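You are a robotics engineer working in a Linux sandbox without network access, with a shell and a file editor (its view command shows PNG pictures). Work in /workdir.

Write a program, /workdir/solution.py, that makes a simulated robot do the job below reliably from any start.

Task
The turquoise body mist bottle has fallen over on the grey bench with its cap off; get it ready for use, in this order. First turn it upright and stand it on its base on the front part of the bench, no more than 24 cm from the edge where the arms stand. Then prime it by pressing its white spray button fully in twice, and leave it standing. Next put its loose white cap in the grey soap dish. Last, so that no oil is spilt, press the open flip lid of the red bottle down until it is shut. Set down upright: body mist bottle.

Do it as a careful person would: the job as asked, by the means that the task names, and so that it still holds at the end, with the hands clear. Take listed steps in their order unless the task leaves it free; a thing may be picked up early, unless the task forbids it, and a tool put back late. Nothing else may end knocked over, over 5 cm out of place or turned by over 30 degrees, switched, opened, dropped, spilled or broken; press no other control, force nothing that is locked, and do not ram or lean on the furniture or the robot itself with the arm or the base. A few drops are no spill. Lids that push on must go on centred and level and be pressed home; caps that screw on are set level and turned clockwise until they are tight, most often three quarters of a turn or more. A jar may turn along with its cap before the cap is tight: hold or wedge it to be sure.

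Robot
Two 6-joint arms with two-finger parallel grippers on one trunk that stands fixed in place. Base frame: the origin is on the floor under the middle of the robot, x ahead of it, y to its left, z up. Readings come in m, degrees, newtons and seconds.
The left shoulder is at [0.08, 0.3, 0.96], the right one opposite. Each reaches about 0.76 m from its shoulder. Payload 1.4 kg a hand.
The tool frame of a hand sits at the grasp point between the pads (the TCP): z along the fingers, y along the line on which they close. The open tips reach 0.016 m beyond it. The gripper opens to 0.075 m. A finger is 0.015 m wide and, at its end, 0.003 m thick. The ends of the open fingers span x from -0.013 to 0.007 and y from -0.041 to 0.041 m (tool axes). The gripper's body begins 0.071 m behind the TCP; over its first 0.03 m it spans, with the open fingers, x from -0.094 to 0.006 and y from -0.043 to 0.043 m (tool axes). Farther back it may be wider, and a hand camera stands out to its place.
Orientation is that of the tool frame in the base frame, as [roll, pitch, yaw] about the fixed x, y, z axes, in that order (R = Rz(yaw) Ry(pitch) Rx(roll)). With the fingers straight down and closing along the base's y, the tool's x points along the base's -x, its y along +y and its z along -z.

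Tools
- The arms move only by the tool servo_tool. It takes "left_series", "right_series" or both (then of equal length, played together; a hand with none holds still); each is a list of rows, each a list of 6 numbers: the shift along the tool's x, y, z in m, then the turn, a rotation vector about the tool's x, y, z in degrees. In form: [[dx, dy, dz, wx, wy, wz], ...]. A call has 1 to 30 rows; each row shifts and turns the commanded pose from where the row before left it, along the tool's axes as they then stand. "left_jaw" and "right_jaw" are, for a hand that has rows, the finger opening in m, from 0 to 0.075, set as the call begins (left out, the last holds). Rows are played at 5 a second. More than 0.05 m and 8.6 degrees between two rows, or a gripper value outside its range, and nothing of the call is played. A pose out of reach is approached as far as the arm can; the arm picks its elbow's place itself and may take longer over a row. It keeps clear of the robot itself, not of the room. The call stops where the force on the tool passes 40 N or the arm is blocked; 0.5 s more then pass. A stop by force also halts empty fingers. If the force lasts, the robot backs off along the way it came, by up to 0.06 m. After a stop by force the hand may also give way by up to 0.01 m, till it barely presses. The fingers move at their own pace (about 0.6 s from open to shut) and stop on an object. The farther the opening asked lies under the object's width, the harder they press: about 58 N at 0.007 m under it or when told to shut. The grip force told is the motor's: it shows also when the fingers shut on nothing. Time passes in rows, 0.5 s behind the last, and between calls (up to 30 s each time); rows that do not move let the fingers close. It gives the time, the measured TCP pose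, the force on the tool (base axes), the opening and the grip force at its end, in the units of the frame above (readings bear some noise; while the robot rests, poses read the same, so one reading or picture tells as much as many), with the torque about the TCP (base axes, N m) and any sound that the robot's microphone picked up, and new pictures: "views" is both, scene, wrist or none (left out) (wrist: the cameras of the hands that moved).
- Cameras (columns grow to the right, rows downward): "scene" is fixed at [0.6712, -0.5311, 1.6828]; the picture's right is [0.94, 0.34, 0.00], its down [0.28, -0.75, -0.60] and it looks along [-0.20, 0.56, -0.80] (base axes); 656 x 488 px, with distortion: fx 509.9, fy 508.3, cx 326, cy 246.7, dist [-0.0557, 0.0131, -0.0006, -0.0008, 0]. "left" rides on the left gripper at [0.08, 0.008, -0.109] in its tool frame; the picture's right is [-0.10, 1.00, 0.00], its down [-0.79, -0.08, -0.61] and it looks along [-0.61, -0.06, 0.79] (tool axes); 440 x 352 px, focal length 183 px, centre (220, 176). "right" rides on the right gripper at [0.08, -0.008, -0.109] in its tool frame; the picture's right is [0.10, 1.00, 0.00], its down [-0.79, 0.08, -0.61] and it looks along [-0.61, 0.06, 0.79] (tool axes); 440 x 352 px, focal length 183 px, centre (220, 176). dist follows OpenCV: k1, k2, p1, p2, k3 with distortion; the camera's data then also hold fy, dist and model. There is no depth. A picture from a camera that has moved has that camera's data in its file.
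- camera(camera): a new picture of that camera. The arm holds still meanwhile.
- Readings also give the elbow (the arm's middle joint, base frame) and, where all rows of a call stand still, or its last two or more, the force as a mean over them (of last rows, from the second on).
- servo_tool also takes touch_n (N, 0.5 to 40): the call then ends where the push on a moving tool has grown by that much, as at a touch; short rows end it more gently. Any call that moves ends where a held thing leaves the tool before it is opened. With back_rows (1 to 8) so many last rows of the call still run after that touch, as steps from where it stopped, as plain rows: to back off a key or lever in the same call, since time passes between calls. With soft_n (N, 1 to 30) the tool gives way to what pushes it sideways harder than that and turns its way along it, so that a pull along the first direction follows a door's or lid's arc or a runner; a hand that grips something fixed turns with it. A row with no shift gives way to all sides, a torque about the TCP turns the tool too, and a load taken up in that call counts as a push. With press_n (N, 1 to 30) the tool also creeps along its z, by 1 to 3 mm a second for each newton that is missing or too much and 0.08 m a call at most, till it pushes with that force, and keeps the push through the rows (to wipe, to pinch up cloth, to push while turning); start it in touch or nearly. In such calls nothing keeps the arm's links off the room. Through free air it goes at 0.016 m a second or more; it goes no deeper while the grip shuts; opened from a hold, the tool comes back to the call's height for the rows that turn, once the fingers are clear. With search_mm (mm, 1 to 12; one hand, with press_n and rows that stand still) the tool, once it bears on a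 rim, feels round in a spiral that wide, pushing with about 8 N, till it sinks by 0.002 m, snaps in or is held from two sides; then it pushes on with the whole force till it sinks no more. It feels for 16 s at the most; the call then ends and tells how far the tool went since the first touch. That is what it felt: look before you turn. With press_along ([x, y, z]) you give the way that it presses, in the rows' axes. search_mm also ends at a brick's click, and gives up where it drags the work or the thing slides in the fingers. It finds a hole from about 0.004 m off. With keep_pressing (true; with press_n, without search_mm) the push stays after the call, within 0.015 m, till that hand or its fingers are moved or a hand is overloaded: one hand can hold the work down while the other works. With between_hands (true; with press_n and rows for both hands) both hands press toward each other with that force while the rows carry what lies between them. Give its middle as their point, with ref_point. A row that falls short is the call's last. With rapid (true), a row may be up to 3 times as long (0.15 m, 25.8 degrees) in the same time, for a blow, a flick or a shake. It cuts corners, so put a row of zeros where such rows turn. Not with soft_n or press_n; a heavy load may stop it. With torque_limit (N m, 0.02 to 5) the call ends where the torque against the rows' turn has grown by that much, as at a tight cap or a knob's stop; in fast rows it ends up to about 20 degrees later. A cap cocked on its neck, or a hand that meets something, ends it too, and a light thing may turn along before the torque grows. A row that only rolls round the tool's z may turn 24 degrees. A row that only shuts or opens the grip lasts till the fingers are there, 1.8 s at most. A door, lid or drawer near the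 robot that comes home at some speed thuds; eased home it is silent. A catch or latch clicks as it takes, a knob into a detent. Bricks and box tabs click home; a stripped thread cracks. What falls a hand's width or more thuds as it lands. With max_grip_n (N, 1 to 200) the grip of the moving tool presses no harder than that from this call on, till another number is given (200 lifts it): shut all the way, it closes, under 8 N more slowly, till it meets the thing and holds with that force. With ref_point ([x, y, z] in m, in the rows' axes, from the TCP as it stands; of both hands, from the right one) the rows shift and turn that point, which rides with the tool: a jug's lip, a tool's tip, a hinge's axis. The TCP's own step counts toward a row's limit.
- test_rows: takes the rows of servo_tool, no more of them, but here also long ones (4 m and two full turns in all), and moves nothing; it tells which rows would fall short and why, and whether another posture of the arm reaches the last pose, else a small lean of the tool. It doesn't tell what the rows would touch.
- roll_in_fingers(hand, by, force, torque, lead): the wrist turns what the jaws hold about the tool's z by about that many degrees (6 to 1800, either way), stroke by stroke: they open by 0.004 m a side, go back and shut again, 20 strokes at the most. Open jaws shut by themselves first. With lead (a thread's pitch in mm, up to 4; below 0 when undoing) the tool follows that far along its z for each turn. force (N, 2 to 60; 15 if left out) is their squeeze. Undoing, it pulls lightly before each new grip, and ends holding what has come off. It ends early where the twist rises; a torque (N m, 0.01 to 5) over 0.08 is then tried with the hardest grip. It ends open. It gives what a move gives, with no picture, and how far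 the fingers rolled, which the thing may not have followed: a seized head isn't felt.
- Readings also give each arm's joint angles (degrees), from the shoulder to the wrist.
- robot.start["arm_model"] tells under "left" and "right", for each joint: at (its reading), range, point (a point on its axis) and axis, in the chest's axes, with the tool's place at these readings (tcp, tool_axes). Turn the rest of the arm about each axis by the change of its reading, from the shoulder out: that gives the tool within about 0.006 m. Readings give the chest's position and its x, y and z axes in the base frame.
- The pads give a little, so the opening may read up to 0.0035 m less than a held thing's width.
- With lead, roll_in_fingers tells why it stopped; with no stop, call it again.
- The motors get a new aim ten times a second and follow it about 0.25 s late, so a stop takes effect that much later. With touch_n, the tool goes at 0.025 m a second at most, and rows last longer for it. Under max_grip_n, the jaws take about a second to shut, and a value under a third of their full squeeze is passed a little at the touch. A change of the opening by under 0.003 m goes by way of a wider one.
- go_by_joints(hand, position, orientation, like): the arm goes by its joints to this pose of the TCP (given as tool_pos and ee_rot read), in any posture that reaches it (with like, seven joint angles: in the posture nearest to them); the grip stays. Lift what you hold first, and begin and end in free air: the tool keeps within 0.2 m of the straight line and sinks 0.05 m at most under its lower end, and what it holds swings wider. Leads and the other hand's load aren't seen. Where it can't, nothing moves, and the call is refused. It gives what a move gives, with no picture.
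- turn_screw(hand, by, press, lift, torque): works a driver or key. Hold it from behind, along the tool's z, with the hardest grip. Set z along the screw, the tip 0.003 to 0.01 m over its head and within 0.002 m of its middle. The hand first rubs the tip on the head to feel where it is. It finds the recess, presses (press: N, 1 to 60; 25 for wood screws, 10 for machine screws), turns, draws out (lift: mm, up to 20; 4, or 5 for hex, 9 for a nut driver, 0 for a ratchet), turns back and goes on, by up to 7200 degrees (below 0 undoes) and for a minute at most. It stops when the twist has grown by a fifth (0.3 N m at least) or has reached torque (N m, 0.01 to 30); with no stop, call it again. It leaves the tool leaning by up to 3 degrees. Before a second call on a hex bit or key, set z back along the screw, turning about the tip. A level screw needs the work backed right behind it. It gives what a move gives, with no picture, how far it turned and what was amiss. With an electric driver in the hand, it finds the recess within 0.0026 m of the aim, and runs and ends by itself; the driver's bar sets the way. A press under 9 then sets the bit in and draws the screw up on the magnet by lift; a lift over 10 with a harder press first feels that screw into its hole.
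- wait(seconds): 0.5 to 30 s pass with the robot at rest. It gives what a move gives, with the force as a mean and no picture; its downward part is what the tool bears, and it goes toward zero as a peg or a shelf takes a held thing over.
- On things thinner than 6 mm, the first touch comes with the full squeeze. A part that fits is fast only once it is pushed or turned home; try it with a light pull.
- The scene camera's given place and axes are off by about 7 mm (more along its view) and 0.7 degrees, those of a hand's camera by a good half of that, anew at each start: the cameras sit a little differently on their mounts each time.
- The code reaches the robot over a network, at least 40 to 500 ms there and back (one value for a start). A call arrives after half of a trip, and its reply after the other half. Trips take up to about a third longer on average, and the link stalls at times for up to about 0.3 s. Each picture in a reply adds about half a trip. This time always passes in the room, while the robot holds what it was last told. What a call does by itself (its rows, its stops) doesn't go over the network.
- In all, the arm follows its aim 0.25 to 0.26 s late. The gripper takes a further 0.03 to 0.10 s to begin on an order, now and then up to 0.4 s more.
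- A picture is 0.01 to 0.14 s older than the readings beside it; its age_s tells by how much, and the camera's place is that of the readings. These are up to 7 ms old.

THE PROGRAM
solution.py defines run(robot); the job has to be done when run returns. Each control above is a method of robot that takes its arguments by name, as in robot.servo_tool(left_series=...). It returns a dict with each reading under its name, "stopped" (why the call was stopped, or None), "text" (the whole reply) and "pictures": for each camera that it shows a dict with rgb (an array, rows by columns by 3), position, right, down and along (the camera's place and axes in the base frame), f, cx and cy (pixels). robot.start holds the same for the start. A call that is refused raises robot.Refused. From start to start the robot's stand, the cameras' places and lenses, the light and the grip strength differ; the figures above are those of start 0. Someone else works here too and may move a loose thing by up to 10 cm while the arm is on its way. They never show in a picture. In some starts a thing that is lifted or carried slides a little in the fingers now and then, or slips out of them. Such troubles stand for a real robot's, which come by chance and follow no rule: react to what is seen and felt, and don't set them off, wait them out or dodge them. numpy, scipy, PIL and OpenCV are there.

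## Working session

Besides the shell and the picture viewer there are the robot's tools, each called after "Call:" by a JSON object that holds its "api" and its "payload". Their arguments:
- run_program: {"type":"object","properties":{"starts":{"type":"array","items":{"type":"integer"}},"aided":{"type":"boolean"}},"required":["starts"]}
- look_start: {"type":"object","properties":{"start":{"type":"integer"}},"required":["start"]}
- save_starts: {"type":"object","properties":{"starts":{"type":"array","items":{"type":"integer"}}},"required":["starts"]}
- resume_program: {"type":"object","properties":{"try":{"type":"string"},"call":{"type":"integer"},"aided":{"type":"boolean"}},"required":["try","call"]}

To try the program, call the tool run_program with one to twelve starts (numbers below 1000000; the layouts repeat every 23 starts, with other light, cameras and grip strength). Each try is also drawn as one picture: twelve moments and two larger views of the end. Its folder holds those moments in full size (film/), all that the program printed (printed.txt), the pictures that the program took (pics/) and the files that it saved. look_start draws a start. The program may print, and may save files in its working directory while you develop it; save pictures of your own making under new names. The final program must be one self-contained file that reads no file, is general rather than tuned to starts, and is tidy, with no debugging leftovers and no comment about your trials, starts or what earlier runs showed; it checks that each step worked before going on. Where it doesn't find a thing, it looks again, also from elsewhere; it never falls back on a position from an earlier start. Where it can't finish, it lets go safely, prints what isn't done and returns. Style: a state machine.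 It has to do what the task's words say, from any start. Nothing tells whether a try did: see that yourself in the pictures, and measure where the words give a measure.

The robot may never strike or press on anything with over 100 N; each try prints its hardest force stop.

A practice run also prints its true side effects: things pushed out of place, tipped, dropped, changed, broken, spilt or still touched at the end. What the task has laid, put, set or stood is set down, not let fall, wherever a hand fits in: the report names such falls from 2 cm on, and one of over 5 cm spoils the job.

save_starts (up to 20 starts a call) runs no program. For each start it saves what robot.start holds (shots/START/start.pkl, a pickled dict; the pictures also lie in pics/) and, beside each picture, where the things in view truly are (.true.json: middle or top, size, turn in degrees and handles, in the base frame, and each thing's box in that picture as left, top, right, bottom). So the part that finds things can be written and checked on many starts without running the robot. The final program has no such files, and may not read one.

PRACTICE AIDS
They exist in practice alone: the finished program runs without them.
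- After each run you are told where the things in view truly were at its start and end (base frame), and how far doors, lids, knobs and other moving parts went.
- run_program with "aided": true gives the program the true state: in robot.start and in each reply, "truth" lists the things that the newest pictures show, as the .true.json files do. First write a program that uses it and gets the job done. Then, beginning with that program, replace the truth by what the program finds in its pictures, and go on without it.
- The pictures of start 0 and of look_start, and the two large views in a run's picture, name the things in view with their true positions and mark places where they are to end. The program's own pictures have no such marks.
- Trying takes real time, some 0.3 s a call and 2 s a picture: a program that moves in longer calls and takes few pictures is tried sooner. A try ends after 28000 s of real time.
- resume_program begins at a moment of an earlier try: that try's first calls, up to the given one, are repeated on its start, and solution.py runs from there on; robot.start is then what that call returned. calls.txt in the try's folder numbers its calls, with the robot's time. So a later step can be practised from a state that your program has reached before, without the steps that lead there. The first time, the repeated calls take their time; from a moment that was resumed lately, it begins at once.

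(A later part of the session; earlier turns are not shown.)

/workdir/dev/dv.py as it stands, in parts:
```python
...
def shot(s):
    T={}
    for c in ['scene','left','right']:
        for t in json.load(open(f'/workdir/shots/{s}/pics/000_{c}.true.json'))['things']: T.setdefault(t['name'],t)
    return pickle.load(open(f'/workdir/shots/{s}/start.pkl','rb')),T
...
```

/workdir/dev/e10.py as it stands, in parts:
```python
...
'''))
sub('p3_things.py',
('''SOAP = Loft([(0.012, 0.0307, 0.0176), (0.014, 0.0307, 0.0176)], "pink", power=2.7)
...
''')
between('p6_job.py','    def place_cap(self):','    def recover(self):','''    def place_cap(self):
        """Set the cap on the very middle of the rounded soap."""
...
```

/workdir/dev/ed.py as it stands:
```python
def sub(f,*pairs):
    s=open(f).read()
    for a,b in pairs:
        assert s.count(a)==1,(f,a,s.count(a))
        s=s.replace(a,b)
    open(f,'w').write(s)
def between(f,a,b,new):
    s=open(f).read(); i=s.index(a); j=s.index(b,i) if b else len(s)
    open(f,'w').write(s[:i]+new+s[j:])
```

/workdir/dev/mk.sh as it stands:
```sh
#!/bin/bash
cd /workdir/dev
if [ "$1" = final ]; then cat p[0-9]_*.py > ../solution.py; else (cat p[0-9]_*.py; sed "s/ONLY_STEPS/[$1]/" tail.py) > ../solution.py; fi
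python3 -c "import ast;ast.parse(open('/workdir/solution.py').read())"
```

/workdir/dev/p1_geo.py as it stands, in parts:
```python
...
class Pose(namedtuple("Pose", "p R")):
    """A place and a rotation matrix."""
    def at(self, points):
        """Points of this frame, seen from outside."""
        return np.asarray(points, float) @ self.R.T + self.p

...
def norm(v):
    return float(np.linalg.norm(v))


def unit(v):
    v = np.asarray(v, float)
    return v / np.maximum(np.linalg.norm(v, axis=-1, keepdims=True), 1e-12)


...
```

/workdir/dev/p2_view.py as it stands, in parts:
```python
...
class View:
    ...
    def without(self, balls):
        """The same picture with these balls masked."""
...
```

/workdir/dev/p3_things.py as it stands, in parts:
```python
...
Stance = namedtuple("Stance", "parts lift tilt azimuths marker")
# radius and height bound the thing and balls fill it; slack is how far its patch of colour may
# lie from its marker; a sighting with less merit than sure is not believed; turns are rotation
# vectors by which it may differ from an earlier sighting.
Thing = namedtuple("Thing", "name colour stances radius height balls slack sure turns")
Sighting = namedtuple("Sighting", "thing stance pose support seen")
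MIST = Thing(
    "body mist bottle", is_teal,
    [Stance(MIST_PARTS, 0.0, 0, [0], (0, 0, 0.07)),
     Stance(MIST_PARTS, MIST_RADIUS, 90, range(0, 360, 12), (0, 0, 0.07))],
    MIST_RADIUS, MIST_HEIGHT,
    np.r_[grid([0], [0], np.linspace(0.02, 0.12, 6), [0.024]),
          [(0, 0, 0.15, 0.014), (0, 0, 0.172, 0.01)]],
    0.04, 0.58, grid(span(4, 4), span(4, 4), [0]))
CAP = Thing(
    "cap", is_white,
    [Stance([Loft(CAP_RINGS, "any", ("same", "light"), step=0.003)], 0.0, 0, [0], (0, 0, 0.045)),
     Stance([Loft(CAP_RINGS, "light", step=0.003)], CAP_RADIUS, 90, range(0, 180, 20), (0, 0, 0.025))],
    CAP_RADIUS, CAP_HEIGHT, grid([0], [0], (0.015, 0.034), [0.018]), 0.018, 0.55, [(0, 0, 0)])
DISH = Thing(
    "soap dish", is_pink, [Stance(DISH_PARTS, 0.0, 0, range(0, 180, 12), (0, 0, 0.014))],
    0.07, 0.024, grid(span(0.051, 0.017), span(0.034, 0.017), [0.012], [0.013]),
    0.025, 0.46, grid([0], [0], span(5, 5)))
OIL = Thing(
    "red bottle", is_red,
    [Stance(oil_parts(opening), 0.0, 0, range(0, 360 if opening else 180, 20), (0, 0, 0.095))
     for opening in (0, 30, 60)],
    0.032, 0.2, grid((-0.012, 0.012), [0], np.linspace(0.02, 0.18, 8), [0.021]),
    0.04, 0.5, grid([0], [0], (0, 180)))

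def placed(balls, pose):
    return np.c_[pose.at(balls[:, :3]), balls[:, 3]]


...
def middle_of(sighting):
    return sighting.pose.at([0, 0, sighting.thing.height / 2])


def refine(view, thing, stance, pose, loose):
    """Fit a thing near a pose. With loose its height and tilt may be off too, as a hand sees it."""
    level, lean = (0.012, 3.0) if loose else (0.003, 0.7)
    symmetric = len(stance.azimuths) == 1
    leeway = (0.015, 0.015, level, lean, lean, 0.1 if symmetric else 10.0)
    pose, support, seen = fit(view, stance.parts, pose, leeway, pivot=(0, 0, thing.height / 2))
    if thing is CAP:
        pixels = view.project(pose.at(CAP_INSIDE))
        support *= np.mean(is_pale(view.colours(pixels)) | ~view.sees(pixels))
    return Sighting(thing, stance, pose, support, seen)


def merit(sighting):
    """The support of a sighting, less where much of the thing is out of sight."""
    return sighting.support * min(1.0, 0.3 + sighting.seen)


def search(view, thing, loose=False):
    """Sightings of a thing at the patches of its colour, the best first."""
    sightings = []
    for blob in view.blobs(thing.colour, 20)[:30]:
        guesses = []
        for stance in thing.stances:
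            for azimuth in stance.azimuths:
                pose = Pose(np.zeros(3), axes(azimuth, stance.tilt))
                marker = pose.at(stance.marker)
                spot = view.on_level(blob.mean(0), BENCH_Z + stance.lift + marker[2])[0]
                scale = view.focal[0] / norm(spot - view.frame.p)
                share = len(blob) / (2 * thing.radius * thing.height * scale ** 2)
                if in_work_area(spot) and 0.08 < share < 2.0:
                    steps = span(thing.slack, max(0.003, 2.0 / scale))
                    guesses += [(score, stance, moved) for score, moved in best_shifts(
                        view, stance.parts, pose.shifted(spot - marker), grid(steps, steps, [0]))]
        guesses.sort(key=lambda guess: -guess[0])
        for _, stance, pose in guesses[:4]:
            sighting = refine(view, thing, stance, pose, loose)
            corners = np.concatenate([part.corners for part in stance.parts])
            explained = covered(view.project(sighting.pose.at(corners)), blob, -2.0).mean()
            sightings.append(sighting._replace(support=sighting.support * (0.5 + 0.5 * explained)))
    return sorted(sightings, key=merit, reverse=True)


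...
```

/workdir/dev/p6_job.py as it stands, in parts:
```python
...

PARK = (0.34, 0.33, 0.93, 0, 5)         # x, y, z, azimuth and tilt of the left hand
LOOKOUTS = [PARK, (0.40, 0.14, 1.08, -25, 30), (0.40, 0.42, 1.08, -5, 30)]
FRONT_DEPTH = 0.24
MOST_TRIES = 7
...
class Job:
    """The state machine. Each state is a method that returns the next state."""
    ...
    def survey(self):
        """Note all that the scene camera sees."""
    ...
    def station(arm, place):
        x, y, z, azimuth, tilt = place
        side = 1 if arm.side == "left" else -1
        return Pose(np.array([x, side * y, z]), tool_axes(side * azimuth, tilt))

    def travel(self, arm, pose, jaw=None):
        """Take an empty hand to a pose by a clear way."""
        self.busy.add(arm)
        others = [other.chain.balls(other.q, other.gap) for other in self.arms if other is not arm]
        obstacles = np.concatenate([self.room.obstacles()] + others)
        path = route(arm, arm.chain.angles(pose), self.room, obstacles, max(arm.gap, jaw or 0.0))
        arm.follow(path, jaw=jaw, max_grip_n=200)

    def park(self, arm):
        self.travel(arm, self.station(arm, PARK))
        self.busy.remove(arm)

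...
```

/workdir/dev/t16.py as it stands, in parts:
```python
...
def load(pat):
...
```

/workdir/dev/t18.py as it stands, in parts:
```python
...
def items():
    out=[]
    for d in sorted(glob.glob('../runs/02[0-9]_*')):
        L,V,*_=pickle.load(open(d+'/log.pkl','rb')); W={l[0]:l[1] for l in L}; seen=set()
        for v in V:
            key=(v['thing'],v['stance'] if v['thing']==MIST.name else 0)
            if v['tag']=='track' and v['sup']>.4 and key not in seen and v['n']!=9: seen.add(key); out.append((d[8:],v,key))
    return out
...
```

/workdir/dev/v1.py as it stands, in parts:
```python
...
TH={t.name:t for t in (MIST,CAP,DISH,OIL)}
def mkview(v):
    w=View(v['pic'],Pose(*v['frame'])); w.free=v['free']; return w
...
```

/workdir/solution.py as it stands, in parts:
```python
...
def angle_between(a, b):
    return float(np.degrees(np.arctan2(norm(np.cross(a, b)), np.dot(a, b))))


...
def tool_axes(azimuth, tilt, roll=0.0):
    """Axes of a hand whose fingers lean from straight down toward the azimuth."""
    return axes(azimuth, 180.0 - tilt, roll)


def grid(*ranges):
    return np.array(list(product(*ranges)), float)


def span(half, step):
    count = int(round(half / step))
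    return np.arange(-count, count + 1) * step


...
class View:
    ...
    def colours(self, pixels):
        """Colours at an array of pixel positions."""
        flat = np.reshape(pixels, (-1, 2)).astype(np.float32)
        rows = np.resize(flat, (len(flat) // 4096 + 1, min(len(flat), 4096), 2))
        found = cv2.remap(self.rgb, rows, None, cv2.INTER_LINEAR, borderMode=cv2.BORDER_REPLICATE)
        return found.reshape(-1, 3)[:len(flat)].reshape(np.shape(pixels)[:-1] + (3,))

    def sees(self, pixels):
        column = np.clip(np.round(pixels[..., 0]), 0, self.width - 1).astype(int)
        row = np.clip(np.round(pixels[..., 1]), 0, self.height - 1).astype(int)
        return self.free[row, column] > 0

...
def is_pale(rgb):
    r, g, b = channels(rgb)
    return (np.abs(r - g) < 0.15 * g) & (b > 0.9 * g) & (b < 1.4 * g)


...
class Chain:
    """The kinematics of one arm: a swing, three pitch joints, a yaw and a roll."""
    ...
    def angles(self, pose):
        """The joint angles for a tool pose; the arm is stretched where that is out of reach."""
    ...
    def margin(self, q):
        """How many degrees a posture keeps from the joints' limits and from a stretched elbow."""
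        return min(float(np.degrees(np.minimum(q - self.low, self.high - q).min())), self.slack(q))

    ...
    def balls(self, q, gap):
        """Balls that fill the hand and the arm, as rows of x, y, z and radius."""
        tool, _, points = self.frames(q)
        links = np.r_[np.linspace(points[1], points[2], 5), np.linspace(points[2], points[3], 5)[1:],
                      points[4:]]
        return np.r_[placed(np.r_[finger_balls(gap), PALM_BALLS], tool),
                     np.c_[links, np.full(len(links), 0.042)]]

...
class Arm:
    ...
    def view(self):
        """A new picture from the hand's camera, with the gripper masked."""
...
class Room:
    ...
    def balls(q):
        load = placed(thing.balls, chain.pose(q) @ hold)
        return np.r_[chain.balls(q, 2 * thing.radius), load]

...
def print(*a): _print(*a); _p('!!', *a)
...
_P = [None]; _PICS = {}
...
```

View /workdir/tmp/a.png

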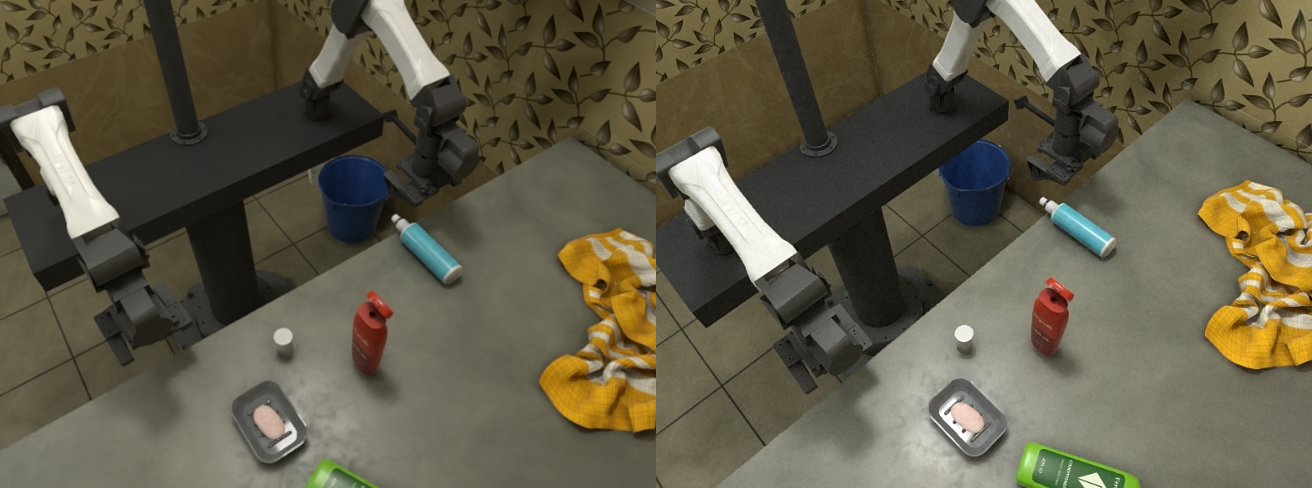

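```bash
cd /workdir/dev; python3 - <<'E'
from ed import *
sub('p3_things.py',
('''# radius and height bound the thing and balls fill it; slack is how far its patch of colour may
# lie from its marker; a sighting with less merit than sure is not believed; turns are rotation
# vectors by which it may differ from an earlier sighting.
Thing = namedtuple("Thing", "name colour stances radius height balls slack sure turns")''',
'''# radius and height bound the thing and balls fill it; slack is how far its patch of colour may
# lie from its marker; a sighting needs the merit sure if it may be anywhere, and likely if it is
# near an earlier one; turns are rotation vectors by which it may differ from that one.
Thing = namedtuple("Thing", "name colour stances radius height balls slack sure likely turns")'''),
('0.04, 0.58, grid(span(4, 4)','0.04, 0.62, 0.57, grid(span(4, 4)'),
('0.018, 0.55, [(0, 0, 0)])','0.018, 0.55, 0.5, [(0, 0, 0)])'),
('0.025, 0.46, grid','0.025, 0.46, 0.38, grid'),
('0.04, 0.5, grid([0], [0], (0, 180))','0.04, 0.5, 0.4, grid([0], [0], (0, 180))'),
('''        support *= np.mean(is_pale(view.colours(pixels)) | ~view.sees(pixels))
''','''        support *= np.mean(is_pale(view.colours(pixels)) | ~view.sees(pixels))
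        support *= 0.88 if stance.tilt else 1.0     # any light streak resembles a lying cap
'''),
('''        guesses.sort(key=lambda guess: -guess[0])
        for _, stance, pose in guesses[:4]:
            sighting = refine(view, thing, stance, pose, loose)''',
'''        for _, stance, pose in rivals(guesses):
            sighting = refine(view, thing, stance, pose, loose)'''),
('''def search(view, thing, loose=False):''',
'''def rivals(guesses):
    """The best few guesses (score, stance, pose), with the best that point quite another way."""
    guesses = sorted(guesses, key=lambda guess: -guess[0])
    chosen, rest = guesses[:3], guesses[3:]
    for least in (60, 120):
        chosen += [guess for guess in rest
                   if least < angle_between(guess[2].R[:, 2], chosen[0][2].R[:, 2]) <= least + 60][:1]
    return chosen


def search(view, thing, loose=False):'''))
sub('p6_job.py',
('''PARK = (0.34, 0.33, 0.93, 0, 5)         # x, y, z, azimuth and tilt of the left hand
LOOKOUTS = [PARK, (0.40, 0.14, 1.08, -25, 30), (0.40, 0.42, 1.08, -5, 30)]
''','''PARK = (0.34, 0.33, 0.93, 0, 5, 0)      # x, y, z, azimuth, tilt and roll of the left hand
LOOKOUTS = [(0.46, 0.18, 1.10, -8, 30, 0), (0.62, 0.06, 1.15, -25, 60, 100),
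            (0.64, 0.28, 1.15, -10, 65, -100)]
'''),
('''        x, y, z, azimuth, tilt = place''','''        x, y, z, azimuth, tilt, roll = place'''),
('tool_axes(side * azimuth, tilt))','tool_axes(side * azimuth, tilt, side * roll))'))
E
cat > tail_look.py <<'E'

def _look(job):
    job.survey()
    for arm in job.arms:
        for st in LOOKOUTS:
            job.travel(arm, job.station(arm, st)); v = arm.view()
            _LK.append(dict(side=arm.side, st=st, pic=list(_P[0][1].values())[0], frame=tuple(v.frame), free=v.free, truth=dict(_T), q=[a.q for a in job.arms], things={k: ([x is s.stance for x in s.thing.stances].index(True), tuple(s.pose)) for k, s in job.room.things.items()}, edge=job.room.edge))
        job.park(arm)
    _pk.dump(_LK, open('look.pkl', 'wb'))
_LK = []
Job.review = _look
E
./mk.sh; cat tail_look.py >> ../solution.py; cat v1.py | head -20
python3 - <<'E'
from dv import *
st,T=shot(0)
for side in ('left','right'):
    class A: pass
    a=A(); a.side=side; c=Chain(st,side)
    for L in LOOKOUTS:
        q=c.angles(Job.station(a,L)); b=c.balls(q,.075); print(side,np.degrees(q).round(),'%.0f'%c.margin(q),(b[:,2]-b[:,3])[b[:,0]>.45].min().round(3))
E
```

```text
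from dv import *
TH={t.name:t for t in (MIST,CAP,DISH,OIL)}
def mkview(v):
    w=View(v['pic'],Pose(*v['frame'])); w.free=v['free']; return w
def views(run): return pickle.load(open(f'../runs/{run}/log.pkl','rb'))[1]
if __name__=='__main__':
    ims=[]
    for a in sys.argv[2:]:
        run,sel=a.split(':')
        for v in views(run):
            if (str(v['n']) in sel.split(',') or sel in v['thing']) and v['pic']['rgb'].shape[1]==440:
                th=TH[v['thing']]; im=draw(mkview(v),[(th.stances[v['stance']].parts,Pose(*v['pose']))],size=int(sys.argv[1]),margin=25)
                cv2.putText(im,'%s %d %s %.2f'%(run[:3]+run[9:],v['n'],v['tag'],v['sup']),(3,14),0,.5,(0,255,255)); ims.append(im)
    mont(ims,min(len(ims),1700//int(sys.argv[1])),'../tmp/a.png')
left [18. 22. 52. 76. 95.  8.] 12 1.084
left [ 28.  32.  54.  34.  93. -98.] 20 1.107
left [-6. 23. 71. 22. 75. 93.] 25 1.104
right [18. 22. 52. 76. 95.  8.] 12 1.084
right [ 28.  32.  54.  34.  93. -98.] 20 1.107
right [-6. 23. 71. 22. 75. 93.] 25 1.104
```

Call:
{"api": "run_program", "payload": {"starts": [6,16,25,32,33,46,54,59,61,64], "aided": true}}

```text
start 6: the program ran to its end; ended at 70 s after 21 calls; force stops 0; side effects: none; picture: runs/027_start6/film.png
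truly, at the start (base frame, m): body mist bottle middle [0.549, 0.18, 0.872], turned -90.0 degrees; bench front top [0.598, -0.05, 0.85], turned -180.0 degrees; body mist spray button middle [0.456, 0.18, 0.872], slid to -0.0 (shut 0.0, open 0.005); spray cap middle [0.57, -0.16, 0.874], turned -180.0 degrees; soap dish middle [0.67, -0.25, 0.862], turned -180.0 degrees; hair oil flip lid middle [0.67, -0.047, 1.031], turned to 60.0 degrees (shut 0.0, open 150.0); soap sliver middle [0.67, -0.25, 0.863], turned -174.0 degrees; hair oil bottle middle [0.67, -0.06, 0.932], turned 0.0 degrees; top bench drawer middle [0.727, 0.452, 0.729], slid to -0.0 (shut 0.0, open 0.475); rolled towel middle [0.619, -0.385, 0.513], turned -87.0 degrees
truly, at the end (base frame, m): body mist bottle middle [0.549, 0.18, 0.872], turned -90.0 degrees; bench front top [0.598, -0.05, 0.85], turned -180.0 degrees; body mist spray button middle [0.456, 0.18, 0.872], slid to -0.0 (shut 0.0, open 0.005); spray cap middle [0.57, -0.16, 0.874], turned -180.0 degrees; soap dish middle [0.67, -0.25, 0.862], turned -180.0 degrees; hair oil flip lid middle [0.67, -0.047, 1.031], turned to 60.0 degrees (shut 0.0, open 150.0); soap sliver middle [0.67, -0.25, 0.863], turned -174.0 degrees; hair oil bottle middle [0.67, -0.06, 0.932], turned 0.0 degrees
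truly, parts that move: body mist spray button slides from 0 (shut) to 5 (open) mm: -0 at the start, -0 to -0 on the way, -0 at the end; hair oil flip lid turns from 0 (shut) to 150 (open) degrees: 60 at the start, 60 to 60 on the way, 60 at the end; top bench drawer slides from 0 (shut) to 475 (open) mm: -0 at the start, -0 to -0 on the way, -0 at the end
Not done: standing the body mist bottle at the front; priming it; putting its cap in the soap dish; shutting the red bottle's lid.

start 16: the program ran to its end; ended at 66 s after 21 calls; force stops 0; side effects: none; picture: runs/027_start16/film.png
truly, at the start (base frame, m): body mist bottle middle [0.599, 0.23, 0.872], turned -90.0 degrees; bench front top [0.648, 0.0, 0.85], turned -180.0 degrees; body mist spray button middle [0.506, 0.23, 0.872], slid to -0.0 (shut 0.0, open 0.005); spray cap middle [0.62, -0.11, 0.874], turned -180.0 degrees; soap dish middle [0.72, -0.2, 0.862], turned -180.0 degrees; hair oil flip lid middle [0.72, 0.003, 1.031], turned to 60.0 degrees (shut 0.0, open 150.0); soap sliver middle [0.72, -0.2, 0.863], turned -174.0 degrees; hair oil bottle middle [0.72, -0.01, 0.932], turned 0.0 degrees
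truly, at the end (base frame, m): body mist bottle middle [0.599, 0.23, 0.872], turned -90.0 degrees; bench front top [0.648, 0.0, 0.85], turned -180.0 degrees; body mist spray button middle [0.506, 0.23, 0.872], slid to -0.0 (shut 0.0, open 0.005); spray cap middle [0.62, -0.11, 0.874], turned -180.0 degrees; soap dish middle [0.72, -0.2, 0.862], turned -180.0 degrees; hair oil flip lid middle [0.72, 0.003, 1.031], turned to 60.0 degrees (shut 0.0, open 150.0); soap sliver middle [0.72, -0.2, 0.863], turned -174.0 degrees
truly, parts that move: body mist spray button slides from 0 (shut) to 5 (open) mm: -0 at the start, -0 to -0 on the way, -0 at the end; hair oil flip lid turns from 0 (shut) to 150 (open) degrees: 60 at the start, 60 to 60 on the way, 60 at the end
Not done: standing the body mist bottle at the front; priming it; putting its cap in the soap dish; shutting the red bottle's lid.

start 25: the program ran to its end; ended at 65 s after 21 calls; force stops 0; side effects: none; picture: runs/027_start25/film.png
truly, at the start (base frame, m): body mist bottle middle [0.549, 0.23, 0.872], turned -90.0 degrees; bench front top [0.598, 0.0, 0.85], turned -180.0 degrees; body mist spray button middle [0.456, 0.23, 0.872], slid to -0.0 (shut 0.0, open 0.005); spray cap middle [0.57, -0.11, 0.874], turned -180.0 degrees; soap dish middle [0.67, -0.2, 0.862], turned -180.0 degrees; hair oil flip lid middle [0.67, 0.003, 1.031], turned to 60.0 degrees (shut 0.0, open 150.0); soap sliver middle [0.67, -0.2, 0.863], turned -174.0 degrees; hair oil bottle middle [0.67, -0.01, 0.932], turned 0.0 degrees; top bench drawer middle [0.727, 0.502, 0.729], slid to -0.0 (shut 0.0, open 0.475)
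truly, at the end (base frame, m): body mist bottle middle [0.549, 0.23, 0.872], turned -90.0 degrees; bench front top [0.598, 0.0, 0.85], turned -180.0 degrees; body mist spray button middle [0.456, 0.23, 0.872], slid to -0.0 (shut 0.0, open 0.005); spray cap middle [0.57, -0.11, 0.874], turned -180.0 degrees; soap dish middle [0.67, -0.2, 0.862], turned -180.0 degrees; hair oil flip lid middle [0.67, 0.003, 1.031], turned to 60.0 degrees (shut 0.0, open 150.0); soap sliver middle [0.67, -0.2, 0.863], turned -174.0 degrees
truly, parts that move: body mist spray button slides from 0 (shut) to 5 (open) mm: -0 at the start, -0 to -0 on the way, -0 at the end; hair oil flip lid turns from 0 (shut) to 150 (open) degrees: 60 at the start, 60 to 60 on the way, 60 at the end; top bench drawer slides from 0 (shut) to 475 (open) mm: -0 at the start, -0 to -0 on the way, -0 at the end
Not done: standing the body mist bottle at the front; priming it; putting its cap in the soap dish; shutting the red bottle's lid.

start 32: the program ran to its end; ended at 69 s after 21 calls; force stops 0; side effects: none; picture: runs/027_start32/film.png
truly, at the start (base frame, m): body mist bottle middle [0.549, 0.18, 0.872], turned -90.0 degrees; bench front top [0.598, -0.05, 0.85], turned -180.0 degrees; body mist spray button middle [0.456, 0.18, 0.872], slid to -0.0 (shut 0.0, open 0.005); spray cap middle [0.57, -0.16, 0.874], turned -180.0 degrees; soap dish middle [0.67, -0.25, 0.862], turned -180.0 degrees; hair oil flip lid middle [0.67, -0.047, 1.031], turned to 60.0 degrees (shut 0.0, open 150.0); soap sliver middle [0.67, -0.25, 0.863], turned -174.0 degrees; hair oil bottle middle [0.67, -0.06, 0.932], turned 0.0 degrees; top bench drawer middle [0.727, 0.452,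 0.729], slid to -0.0 (shut 0.0, open 0.475); rolled towel middle [0.619, -0.385, 0.513], turned -87.0 degrees
truly, at the end (base frame, m): body mist bottle middle [0.549, 0.18, 0.872], turned -90.0 degrees; bench front top [0.598, -0.05, 0.85], turned -180.0 degrees; body mist spray button middle [0.456, 0.18, 0.872], slid to -0.0 (shut 0.0, open 0.005); spray cap middle [0.57, -0.16, 0.874], turned -180.0 degrees; soap dish middle [0.67, -0.25, 0.862], turned -180.0 degrees; hair oil flip lid middle [0.67, -0.047, 1.031], turned to 60.0 degrees (shut 0.0, open 150.0); soap sliver middle [0.67, -0.25, 0.863], turned -174.0 degrees; hair oil bottle middle [0.67, -0.06, 0.932], turned 0.0 degrees
truly, parts that move: body mist spray button slides from 0 (shut) to 5 (open) mm: -0 at the start, -0 to -0 on the way, -0 at the end; hair oil flip lid turns from 0 (shut) to 150 (open) degrees: 60 at the start, 60 to 60 on the way, 60 at the end; top bench drawer slides from 0 (shut) to 475 (open) mm: -0 at the start, -0 to -0 on the way, -0 at the end; conditioner pump slides from 0 (shut) to 14 (open) mm: -0 at the start, -0 to -0 on the way, -0 at the end
Not done: standing the body mist bottle at the front; priming it; putting its cap in the soap dish; shutting the red bottle's lid.

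start 33: the program ran to its end; ended at 67 s after 21 calls; force stops 0; side effects: none; picture: runs/027_start33/film.png
truly, at the start (base frame, m): body mist bottle middle [0.599, 0.23, 0.872], turned -90.0 degrees; bench front top [0.648, 0.0, 0.85], turned -180.0 degrees; body mist spray button middle [0.506, 0.23, 0.872], slid to -0.0 (shut 0.0, open 0.005); spray cap middle [0.62, -0.11, 0.874], turned -180.0 degrees; soap dish middle [0.72, -0.2, 0.862], turned -180.0 degrees; hair oil flip lid middle [0.72, 0.003, 1.031], turned to 60.0 degrees (shut 0.0, open 150.0); soap sliver middle [0.72, -0.2, 0.863], turned -174.0 degrees; hair oil bottle middle [0.72, -0.01, 0.932], turned 0.0 degrees
truly, at the end (base frame, m): body mist bottle middle [0.599, 0.23, 0.872], turned -90.0 degrees; bench front top [0.648, 0.0, 0.85], turned -180.0 degrees; body mist spray button middle [0.506, 0.23, 0.872], slid to -0.0 (shut 0.0, open 0.005); spray cap middle [0.62, -0.11, 0.874], turned -180.0 degrees; soap dish middle [0.72, -0.2, 0.862], turned -180.0 degrees; hair oil flip lid middle [0.72, 0.003, 1.031], turned to 60.0 degrees (shut 0.0, open 150.0); soap sliver middle [0.72, -0.2, 0.863], turned -174.0 degrees
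truly, parts that move: body mist spray button slides from 0 (shut) to 5 (open) mm: -0 at the start, -0 to -0 on the way, -0 at the end; hair oil flip lid turns from 0 (shut) to 150 (open) degrees: 60 at the start, 60 to 60 on the way, 60 at the end
Not done: standing the body mist bottle at the front; priming it; putting its cap in the soap dish; shutting the red bottle's lid.

start 46: the program ran to its end; ended at 68 s after 21 calls; force stops 0; side effects: none; picture: runs/027_start46/film.png
truly, at the start (base frame, m): body mist bottle middle [0.549, 0.18, 0.872], turned -90.0 degrees; bench front top [0.598, -0.05, 0.85], turned -180.0 degrees; body mist spray button middle [0.456, 0.18, 0.872], slid to -0.0 (shut 0.0, open 0.005); spray cap middle [0.57, -0.16, 0.874], turned -180.0 degrees; soap dish middle [0.67, -0.25, 0.862], turned -180.0 degrees; hair oil flip lid middle [0.67, -0.047, 1.031], turned to 60.0 degrees (shut 0.0, open 150.0); soap sliver middle [0.67, -0.25, 0.863], turned -174.0 degrees; hair oil bottle middle [0.67, -0.06, 0.932], turned 0.0 degrees; top bench drawer middle [0.727, 0.452, 0.729], slid to -0.0 (shut 0.0, open 0.475); rolled towel middle [0.619, -0.385, 0.513], turned -87.0 degrees
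truly, at the end (base frame, m): body mist bottle middle [0.549, 0.18, 0.872], turned -90.0 degrees; bench front top [0.598, -0.05, 0.85], turned -180.0 degrees; body mist spray button middle [0.456, 0.18, 0.872], slid to -0.0 (shut 0.0, open 0.005); spray cap middle [0.57, -0.16, 0.874], turned -180.0 degrees; soap dish middle [0.67, -0.25, 0.862], turned -180.0 degrees; hair oil flip lid middle [0.67, -0.047, 1.031], turned to 60.0 degrees (shut 0.0, open 150.0); soap sliver middle [0.67, -0.25, 0.863], turned -174.0 degrees; hair oil bottle middle [0.67, -0.06, 0.932], turned 0.0 degrees
truly, parts that move: body mist spray button slides from 0 (shut) to 5 (open) mm: -0 at the start, -0 to -0 on the way, -0 at the end; hair oil flip lid turns from 0 (shut) to 150 (open) degrees: 60 at the start, 60 to 60 on the way, 60 at the end; top bench drawer slides from 0 (shut) to 475 (open) mm: -0 at the start, -0 to -0 on the way, -0 at the end
Not done: standing the body mist bottle at the front; priming it; putting its cap in the soap dish; shutting the red bottle's lid.

start 54: the program ran to its end; ended at 67 s after 21 calls; force stops 0; side effects: none; picture: runs/027_start54/film.png
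truly, at the start (base frame, m): body mist bottle middle [0.549, 0.23, 0.872], turned -90.0 degrees; bench front top [0.598, 0.0, 0.85], turned -180.0 degrees; body mist spray button middle [0.456, 0.23, 0.872], slid to -0.0 (shut 0.0, open 0.005); spray cap middle [0.57, -0.11, 0.874], turned -180.0 degrees; soap dish middle [0.67, -0.2, 0.862], turned -180.0 degrees; hair oil flip lid middle [0.67, 0.003, 1.031], turned to 60.0 degrees (shut 0.0, open 150.0); soap sliver middle [0.67, -0.2, 0.863], turned -174.0 degrees; hair oil bottle middle [0.67, -0.01, 0.932], turned 0.0 degrees; top bench drawer middle [0.727, 0.502, 0.729], slid to -0.0 (shut 0.0, open 0.475)
truly, at the end (base frame, m): body mist bottle middle [0.549, 0.23, 0.872], turned -90.0 degrees; bench front top [0.598, 0.0, 0.85], turned -180.0 degrees; body mist spray button middle [0.456, 0.23, 0.872], slid to -0.0 (shut 0.0, open 0.005); spray cap middle [0.57, -0.11, 0.874], turned -180.0 degrees; soap dish middle [0.67, -0.2, 0.862], turned -180.0 degrees; hair oil flip lid middle [0.67, 0.003, 1.031], turned to 60.0 degrees (shut 0.0, open 150.0); soap sliver middle [0.67, -0.2, 0.863], turned -174.0 degrees
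truly, parts that move: body mist spray button slides from 0 (shut) to 5 (open) mm: -0 at the start, -0 to -0 on the way, -0 at the end; hair oil flip lid turns from 0 (shut) to 150 (open) degrees: 60 at the start, 60 to 60 on the way, 60 at the end; top bench drawer slides from 0 (shut) to 475 (open) mm: -0 at the start, -0 to -0 on the way, -0 at the end
Not done: standing the body mist bottle at the front; priming it; putting its cap in the soap dish; shutting the red bottle's lid.

start 59: the program ran to its end; ended at 68 s after 21 calls; force stops 0; side effects: none; picture: runs/027_start59/film.png
truly, at the start (base frame, m): body mist bottle middle [0.599, 0.23, 0.872], turned -90.0 degrees; bench front top [0.648, 0.0, 0.85], turned -180.0 degrees; body mist spray button middle [0.506, 0.23, 0.872], slid to -0.0 (shut 0.0, open 0.005); spray cap middle [0.62, -0.11, 0.874], turned -180.0 degrees; soap dish middle [0.72, -0.2, 0.862], turned -180.0 degrees; hair oil flip lid middle [0.72, 0.003, 1.031], turned to 60.0 degrees (shut 0.0, open 150.0); soap sliver middle [0.72, -0.2, 0.863], turned -174.0 degrees; hair oil bottle middle [0.72, -0.01, 0.932], turned 0.0 degrees
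truly, at the end (base frame, m): body mist bottle middle [0.599, 0.23, 0.872], turned -90.0 degrees; bench front top [0.648, 0.0, 0.85], turned -180.0 degrees; body mist spray button middle [0.506, 0.23, 0.872], slid to -0.0 (shut 0.0, open 0.005); spray cap middle [0.62, -0.11, 0.874], turned -180.0 degrees; soap dish middle [0.72, -0.2, 0.862], turned -180.0 degrees; hair oil flip lid middle [0.72, 0.003, 1.031], turned to 60.0 degrees (shut 0.0, open 150.0); soap sliver middle [0.72, -0.2, 0.863], turned -174.0 degrees
truly, parts that move: body mist spray button slides from 0 (shut) to 5 (open) mm: -0 at the start, -0 to -0 on the way, -0 at the end; hair oil flip lid turns from 0 (shut) to 150 (open) degrees: 60 at the start, 60 to 60 on the way, 60 at the end
Not done: standing the body mist bottle at the front; priming it; putting its cap in the soap dish; shutting the red bottle's lid.

start 61: the program ran to its end; ended at 70 s after 21 calls; force stops 0; side effects: none; picture: runs/027_start61/film.png
truly, at the start (base frame, m): body mist bottle middle [0.549, 0.18, 0.872], turned -90.0 degrees; bench front top [0.598, -0.05, 0.85], turned -180.0 degrees; body mist spray button middle [0.456, 0.18, 0.872], slid to -0.0 (shut 0.0, open 0.005); spray cap middle [0.57, -0.16, 0.874], turned -180.0 degrees; soap dish middle [0.67, -0.25, 0.862], turned -180.0 degrees; hair oil flip lid middle [0.67, -0.047, 1.031], turned to 60.0 degrees (shut 0.0, open 150.0); soap sliver middle [0.67, -0.25, 0.863], turned -174.0 degrees; hair oil bottle middle [0.67, -0.06, 0.932], turned 0.0 degrees; top bench drawer middle [0.727, 0.452, 0.729], slid to -0.0 (shut 0.0, open 0.475); rolled towel middle [0.619, -0.385, 0.513], turned -87.0 degrees
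truly, at the end (base frame, m): body mist bottle middle [0.549, 0.18, 0.872], turned -90.0 degrees; bench front top [0.598, -0.05, 0.85], turned -180.0 degrees; body mist spray button middle [0.456, 0.18, 0.872], slid to -0.0 (shut 0.0, open 0.005); spray cap middle [0.57, -0.16, 0.874], turned -180.0 degrees; soap dish middle [0.67, -0.25, 0.862], turned -180.0 degrees; hair oil flip lid middle [0.67, -0.047, 1.031], turned to 60.0 degrees (shut 0.0, open 150.0); soap sliver middle [0.67, -0.25, 0.863], turned -174.0 degrees; hair oil bottle middle [0.67, -0.06, 0.932], turned 0.0 degrees
truly, parts that move: body mist spray button slides from 0 (shut) to 5 (open) mm: -0 at the start, -0 to -0 on the way, -0 at the end; hair oil flip lid turns from 0 (shut) to 150 (open) degrees: 60 at the start, 60 to 60 on the way, 60 at the end; top bench drawer slides from 0 (shut) to 475 (open) mm: -0 at the start, -0 to -0 on the way, -0 at the end; conditioner pump slides from 0 (shut) to 14 (open) mm: -0 at the start, -0 to -0 on the way, -0 at the end
Not done: standing the body mist bottle at the front; priming it; putting its cap in the soap dish; shutting the red bottle's lid.

start 64: the program ran to its end; ended at 72 s after 21 calls; force stops 0; side effects: none; picture: runs/027_start64/film.png
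truly, at the start (base frame, m): body mist bottle middle [0.549, 0.18, 0.872], turned -90.0 degrees; bench front top [0.598, -0.05, 0.85], turned -180.0 degrees; body mist spray button middle [0.456, 0.18, 0.872], slid to -0.0 (shut 0.0, open 0.005); spray cap middle [0.57, -0.16, 0.874], turned -180.0 degrees; soap dish middle [0.67, -0.25, 0.862], turned -180.0 degrees; hair oil flip lid middle [0.67, -0.047, 1.031], turned to 60.0 degrees (shut 0.0, open 150.0); soap sliver middle [0.67, -0.25, 0.863], turned -174.0 degrees; hair oil bottle middle [0.67, -0.06, 0.932], turned 0.0 degrees; top bench drawer middle [0.727, 0.452, 0.729], slid to -0.0 (shut 0.0, open 0.475); rolled towel middle [0.619, -0.385, 0.513], turned -87.0 degrees
truly, at the end (base frame, m): body mist bottle middle [0.549, 0.18, 0.872], turned -90.0 degrees; bench front top [0.598, -0.05, 0.85], turned -180.0 degrees; body mist spray button middle [0.456, 0.18, 0.872], slid to -0.0 (shut 0.0, open 0.005); spray cap middle [0.57, -0.16, 0.874], turned -180.0 degrees; soap dish middle [0.67, -0.25, 0.862], turned -180.0 degrees; hair oil flip lid middle [0.67, -0.047, 1.031], turned to 60.0 degrees (shut 0.0, open 150.0); soap sliver middle [0.67, -0.25, 0.863], turned -174.0 degrees; hair oil bottle middle [0.67, -0.06, 0.932], turned 0.0 degrees
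truly, parts that move: body mist spray button slides from 0 (shut) to 5 (open) mm: -0 at the start, -0 to -0 on the way, -0 at the end; hair oil flip lid turns from 0 (shut) to 150 (open) degrees: 60 at the start, 60 to 60 on the way, 60 at the end; top bench drawer slides from 0 (shut) to 475 (open) mm: -0 at the start, -0 to -0 on the way, -0 at the end; conditioner pump slides from 0 (shut) to 14 (open) mm: -0 at the start, -0 to -0 on the way, -0 at the end
Not done: standing the body mist bottle at the front; priming it; putting its cap in the soap dish; shutting the red bottle's lid.
```

```bash
cd /workdir/dev; cat > t24.py <<'E'
# hand search at the lookouts
from v1 import *
from multiprocessing import Pool
NM={MIST.name:'body mist bottle',CAP.name:'spray cap',DISH.name:'soap dish',OIL.name:'hair oil bottle'}
HZ={MIST.name:.081,CAP.name:.0245,DISH.name:.012,OIL.name:.0815}
class R:
    def __init__(s,st): s.start=st
def one(d):
    LK=pickle.load(open(d+'/look.pkl','rb')); st=pickle.load(open(d+'/log.pkl','rb'))[2]; j=Job(R(st)); out=[]
    for i,L in enumerate(LK):
        for a,q in zip(j.arms,L['q']): a.q=q
        j.room.things={k:Sighting(TH[k],TH[k].stances[s],Pose(*p),1,1) for k,(s,p) in L['things'].items()}
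        for th in (MIST,OIL,DISH,CAP):
            v=mkview(L)
            if th is CAP:
                white=[arm.chain.balls(arm.q,arm.gap)[-11:] for arm in j.arms]
                white+=[placed(s.thing.balls,s.pose)+[0,0,0,.005*(s.thing is MIST)] for s in j.room.things.values() if s.thing is MIST or s.thing is OIL]
                v=v.without(np.concatenate(white))
            c=np.array(L['truth'][NM[th.name]]['centre'])
            for x in search(v,th,True):
                if middle_of(x)[0]<L['edge']-.015: continue
                p=x.pose.at([0,0,HZ[th.name]]); e=p-c; ray=p-v.frame.p
                ok=norm(e)<.08 and angle_between(ray,c-v.frame.p)<9 and (th is not MIST or x.pose.R[0,2]<-.8) and (th is not CAP or x.stance.tilt==0)
                out.append((d[-2:],i,th.name,ok,merit(x),x.seen,norm(ray),-unit(ray)[2],e,p,x.stance.tilt))
    return out
if __name__=='__main__':
    res=sum(Pool(2).map(one,sorted(glob.glob('../runs/027_*'))),[]); pickle.dump(res,open('../tmp/lk.pkl','wb'))
E
cat > t25.py <<'E'
from v1 import *
res=pickle.load(open('../tmp/lk.pkl','rb')); S=sorted({r[0] for r in res})
for th in (MIST,OIL,DISH,CAP):
    print(th.name,th.sure)
    for i in range(6):
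        row=[];fr=[];er=[]
        for s in S:
            t=[r for r in res if r[:3]==(s,i,th.name) and r[3]]; f=[r for r in res if r[:3]==(s,i,th.name) and not r[3]]
            b=max(t,key=lambda r:r[4]) if t else None; row.append('%2.0f'%(100*b[4]) if b else ' -'); fr.append('%2.0f'%(100*max(r[4] for r in f)) if f else ' -')
            if b and b[4]>th.sure: er.append((norm(b[8]),b[6],b[7],b[5]))
        print('  ',i,' '.join(row),'| false',' '.join(fr),'| err max %.0f range %.2f dip %.2f seen %.2f'%(1000*max(e[0] for e in er),*np.mean(er,0)[1:]) if er else '')
    for r in sorted([r for r in res if r[2]==th.name and not r[3] and r[4]>th.sure-.03],key=lambda r:-r[4])[:8]: print('      F',r[0],r[1],'m%.2f seen%.2f range%.2f dip%.2f'%r[4:8],r[9].round(2),r[10])
E
time python3 t24.py; python3 t25.py
```

```text
body mist bottle 0.62
   0 86 89 87 86 86 84 84 86 81 87 | false 67 58 54 62 57 56 60 54 56 56 | err max 38 range 0.36 dip 0.78 seen 0.84
   1  -  -  -  -  -  -  -  -  -  - | false  -  -  -  -  -  -  -  -  -  - 
   2  -  -  - 14  -  - 46  -  -  - | false  9  -  - 16  - 10 18  -  -  - 
   3 80 54 76 76 63  - 61 76 71 57 | false 50 45 50 52 50 16 59 56 52 52 | err max 34 range 0.54 dip 0.52 seen 0.66
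   4  - 46  - 55  - 42 52  - 42 43 | false  - 43  - 37  - 49 37  - 37 35 
   5  -  -  -  -  -  -  -  -  -  - | false  -  -  -  -  -  -  -  -  -  - 
      F 16 0 m0.67 seen1.00 range0.98 dip0.30 [ 0.91 -0.53  0.86] 90
      F 33 0 m0.62 seen1.00 range0.40 dip0.72 [0.62 0.23 0.86] 90
      F 33 0 m0.62 seen1.00 range0.40 dip0.72 [0.62 0.23 0.86] 90
      F 33 0 m0.62 seen1.00 range0.40 dip0.72 [0.62 0.23 0.86] 90
      F 59 0 m0.60 seen1.00 range0.41 dip0.71 [0.62 0.22 0.87] 90
      F 59 0 m0.59 seen1.00 range0.41 dip0.71 [0.62 0.22 0.87] 90
red bottle 0.5
   0  - 66 55 42 58 34 27 64 64 63 | false 58  -  -  -  -  -  -  -  -  - | err max 63 range 0.49 dip 0.46 seen 0.62
   1 64 74 29 74 70 64 75 72 32 76 | false  -  -  -  -  -  -  -  -  -  - | err max 38 range 0.37 dip 0.78 seen 0.91
   2  -  -  -  -  -  -  -  -  -  - | false  -  -  -  -  -  -  -  -  -  - 
   3 36 46 54 30 63 32 22 67 77 76 | false  -  -  -  -  -  -  -  -  -  - | err max 47 range 0.44 dip 0.50 seen 0.66
   4 68 76 71 63 69 67 68 73 74 75 | false  -  -  -  -  -  -  -  -  -  - | err max 24 range 0.33 dip 0.84 seen 0.98
   5  -  -  -  -  -  -  -  -  -  - | false  -  -  -  -  -  -  -  -  -  - 
      F 16 0 m0.58 seen0.54 range0.42 dip0.53 [0.65 0.04 0.94] 0
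soap dish 0.46
   0  - 77 73 70 64 69 69 71 72 76 | false 56 38 49 45 49 45 42 44 47 48 | err max 69 range 0.65 dip 0.45 seen 1.00
   1  - 50 59 73 53 66 75 50 63 62 | false 32 28  - 28  - 21 25 28  -  - | err max 56 range 0.56 dip 0.65 seen 0.87
   2  -  -  -  -  -  -  -  -  -  - | false  - 55 48 43 43 47 50  -  -  - 
   3 76 72 77 69 66 76 71 76 68 74 | false 51  - 52 48 60  -  - 48 43 40 | err max 29 range 0.46 dip 0.63 seen 1.00
   4  -  -  - 41  - 51 63  -  -  - | false 55 57  - 47 50  -  -  - 53 59 | err max 19 range 0.39 dip 0.94 seen 0.42
   5 82 78 83 74 69  - 76 83 76 79 | false  -  -  -  -  -  -  -  -  -  - | err max 22 range 0.37 dip 0.90 seen 0.87
      F 46 3 m0.60 seen0.78 range0.74 dip0.39 [0.96 0.07 0.86] 0
      F 46 3 m0.60 seen0.78 range0.74 dip0.39 [0.96 0.07 0.86] 0
      F t6 4 m0.59 seen1.00 range0.76 dip0.47 [0.91 0.42 0.86] 0
      F t6 4 m0.58 seen1.00 range0.77 dip0.47 [0.91 0.43 0.86] 0
      F 25 4 m0.57 seen1.00 range0.80 dip0.45 [0.93 0.45 0.86] 0
      F 46 3 m0.57 seen0.79 range0.74 dip0.39 [0.96 0.07 0.86] 0
      F 25 4 m0.56 seen1.00 range0.80 dip0.45 [0.93 0.45 0.86] 0
      F 16 0 m0.56 seen1.00 range0.77 dip0.39 [0.97 0.53 0.86] 0
cap 0.55
   0 64 79 61 69 74 56 72 71 77 80 | false 39 40 58 50 39 40 46 58 48 54 | err max 58 range 0.50 dip 0.55 seen 1.00
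   1  -  - 14  -  -  -  - 30  -  - | false 45 43 39 30 32 21 27 27 34 26 
   2  -  -  -  -  -  -  -  -  -  - | false 39 33 19 51  4 25 33 18 16 36 
   3 73 76 81 65 70 66 75 84 73 78 | false 53 60 64 50 50 47 66 66 55 58 | err max 20 range 0.38 dip 0.72 seen 1.00
   4  - 68  -  -  - 91 93  -  -  - | false 31 47 28 35 25 37 30 26 33 36 | err max 22 range 0.35 dip 0.98 seen 0.81
   5  -  -  -  -  -  -  -  -  -  - | false 23  - 29 29 15 53 31 32 52 24 
      F 61 3 m0.66 seen1.00 range0.38 dip0.76 [ 0.59 -0.15  0.86] 90
      F 59 3 m0.66 seen1.00 range0.43 dip0.65 [ 0.63 -0.09  0.88] 90
      F 61 3 m0.66 seen1.00 range0.38 dip0.76 [ 0.59 -0.16  0.87] 90
      F 32 3 m0.64 seen1.00 range0.38 dip0.73 [ 0.59 -0.15  0.88] 90
      F 32 3 m0.63 seen1.00 range0.39 dip0.73 [ 0.59 -0.15  0.87] 90
      F 59 3 m0.61 seen1.00 range0.44 dip0.65 [ 0.64 -0.09  0.87] 90
      F 25 3 m0.60 seen0.54 range0.63 dip0.46 [0.63 0.28 0.86] 90
      F 25 3 m0.59 seen0.51 range0.63 dip0.46 [0.63 0.28 0.86] 90
real	0m36.114s
user	1m3.090s
sys	0m0.447s
```

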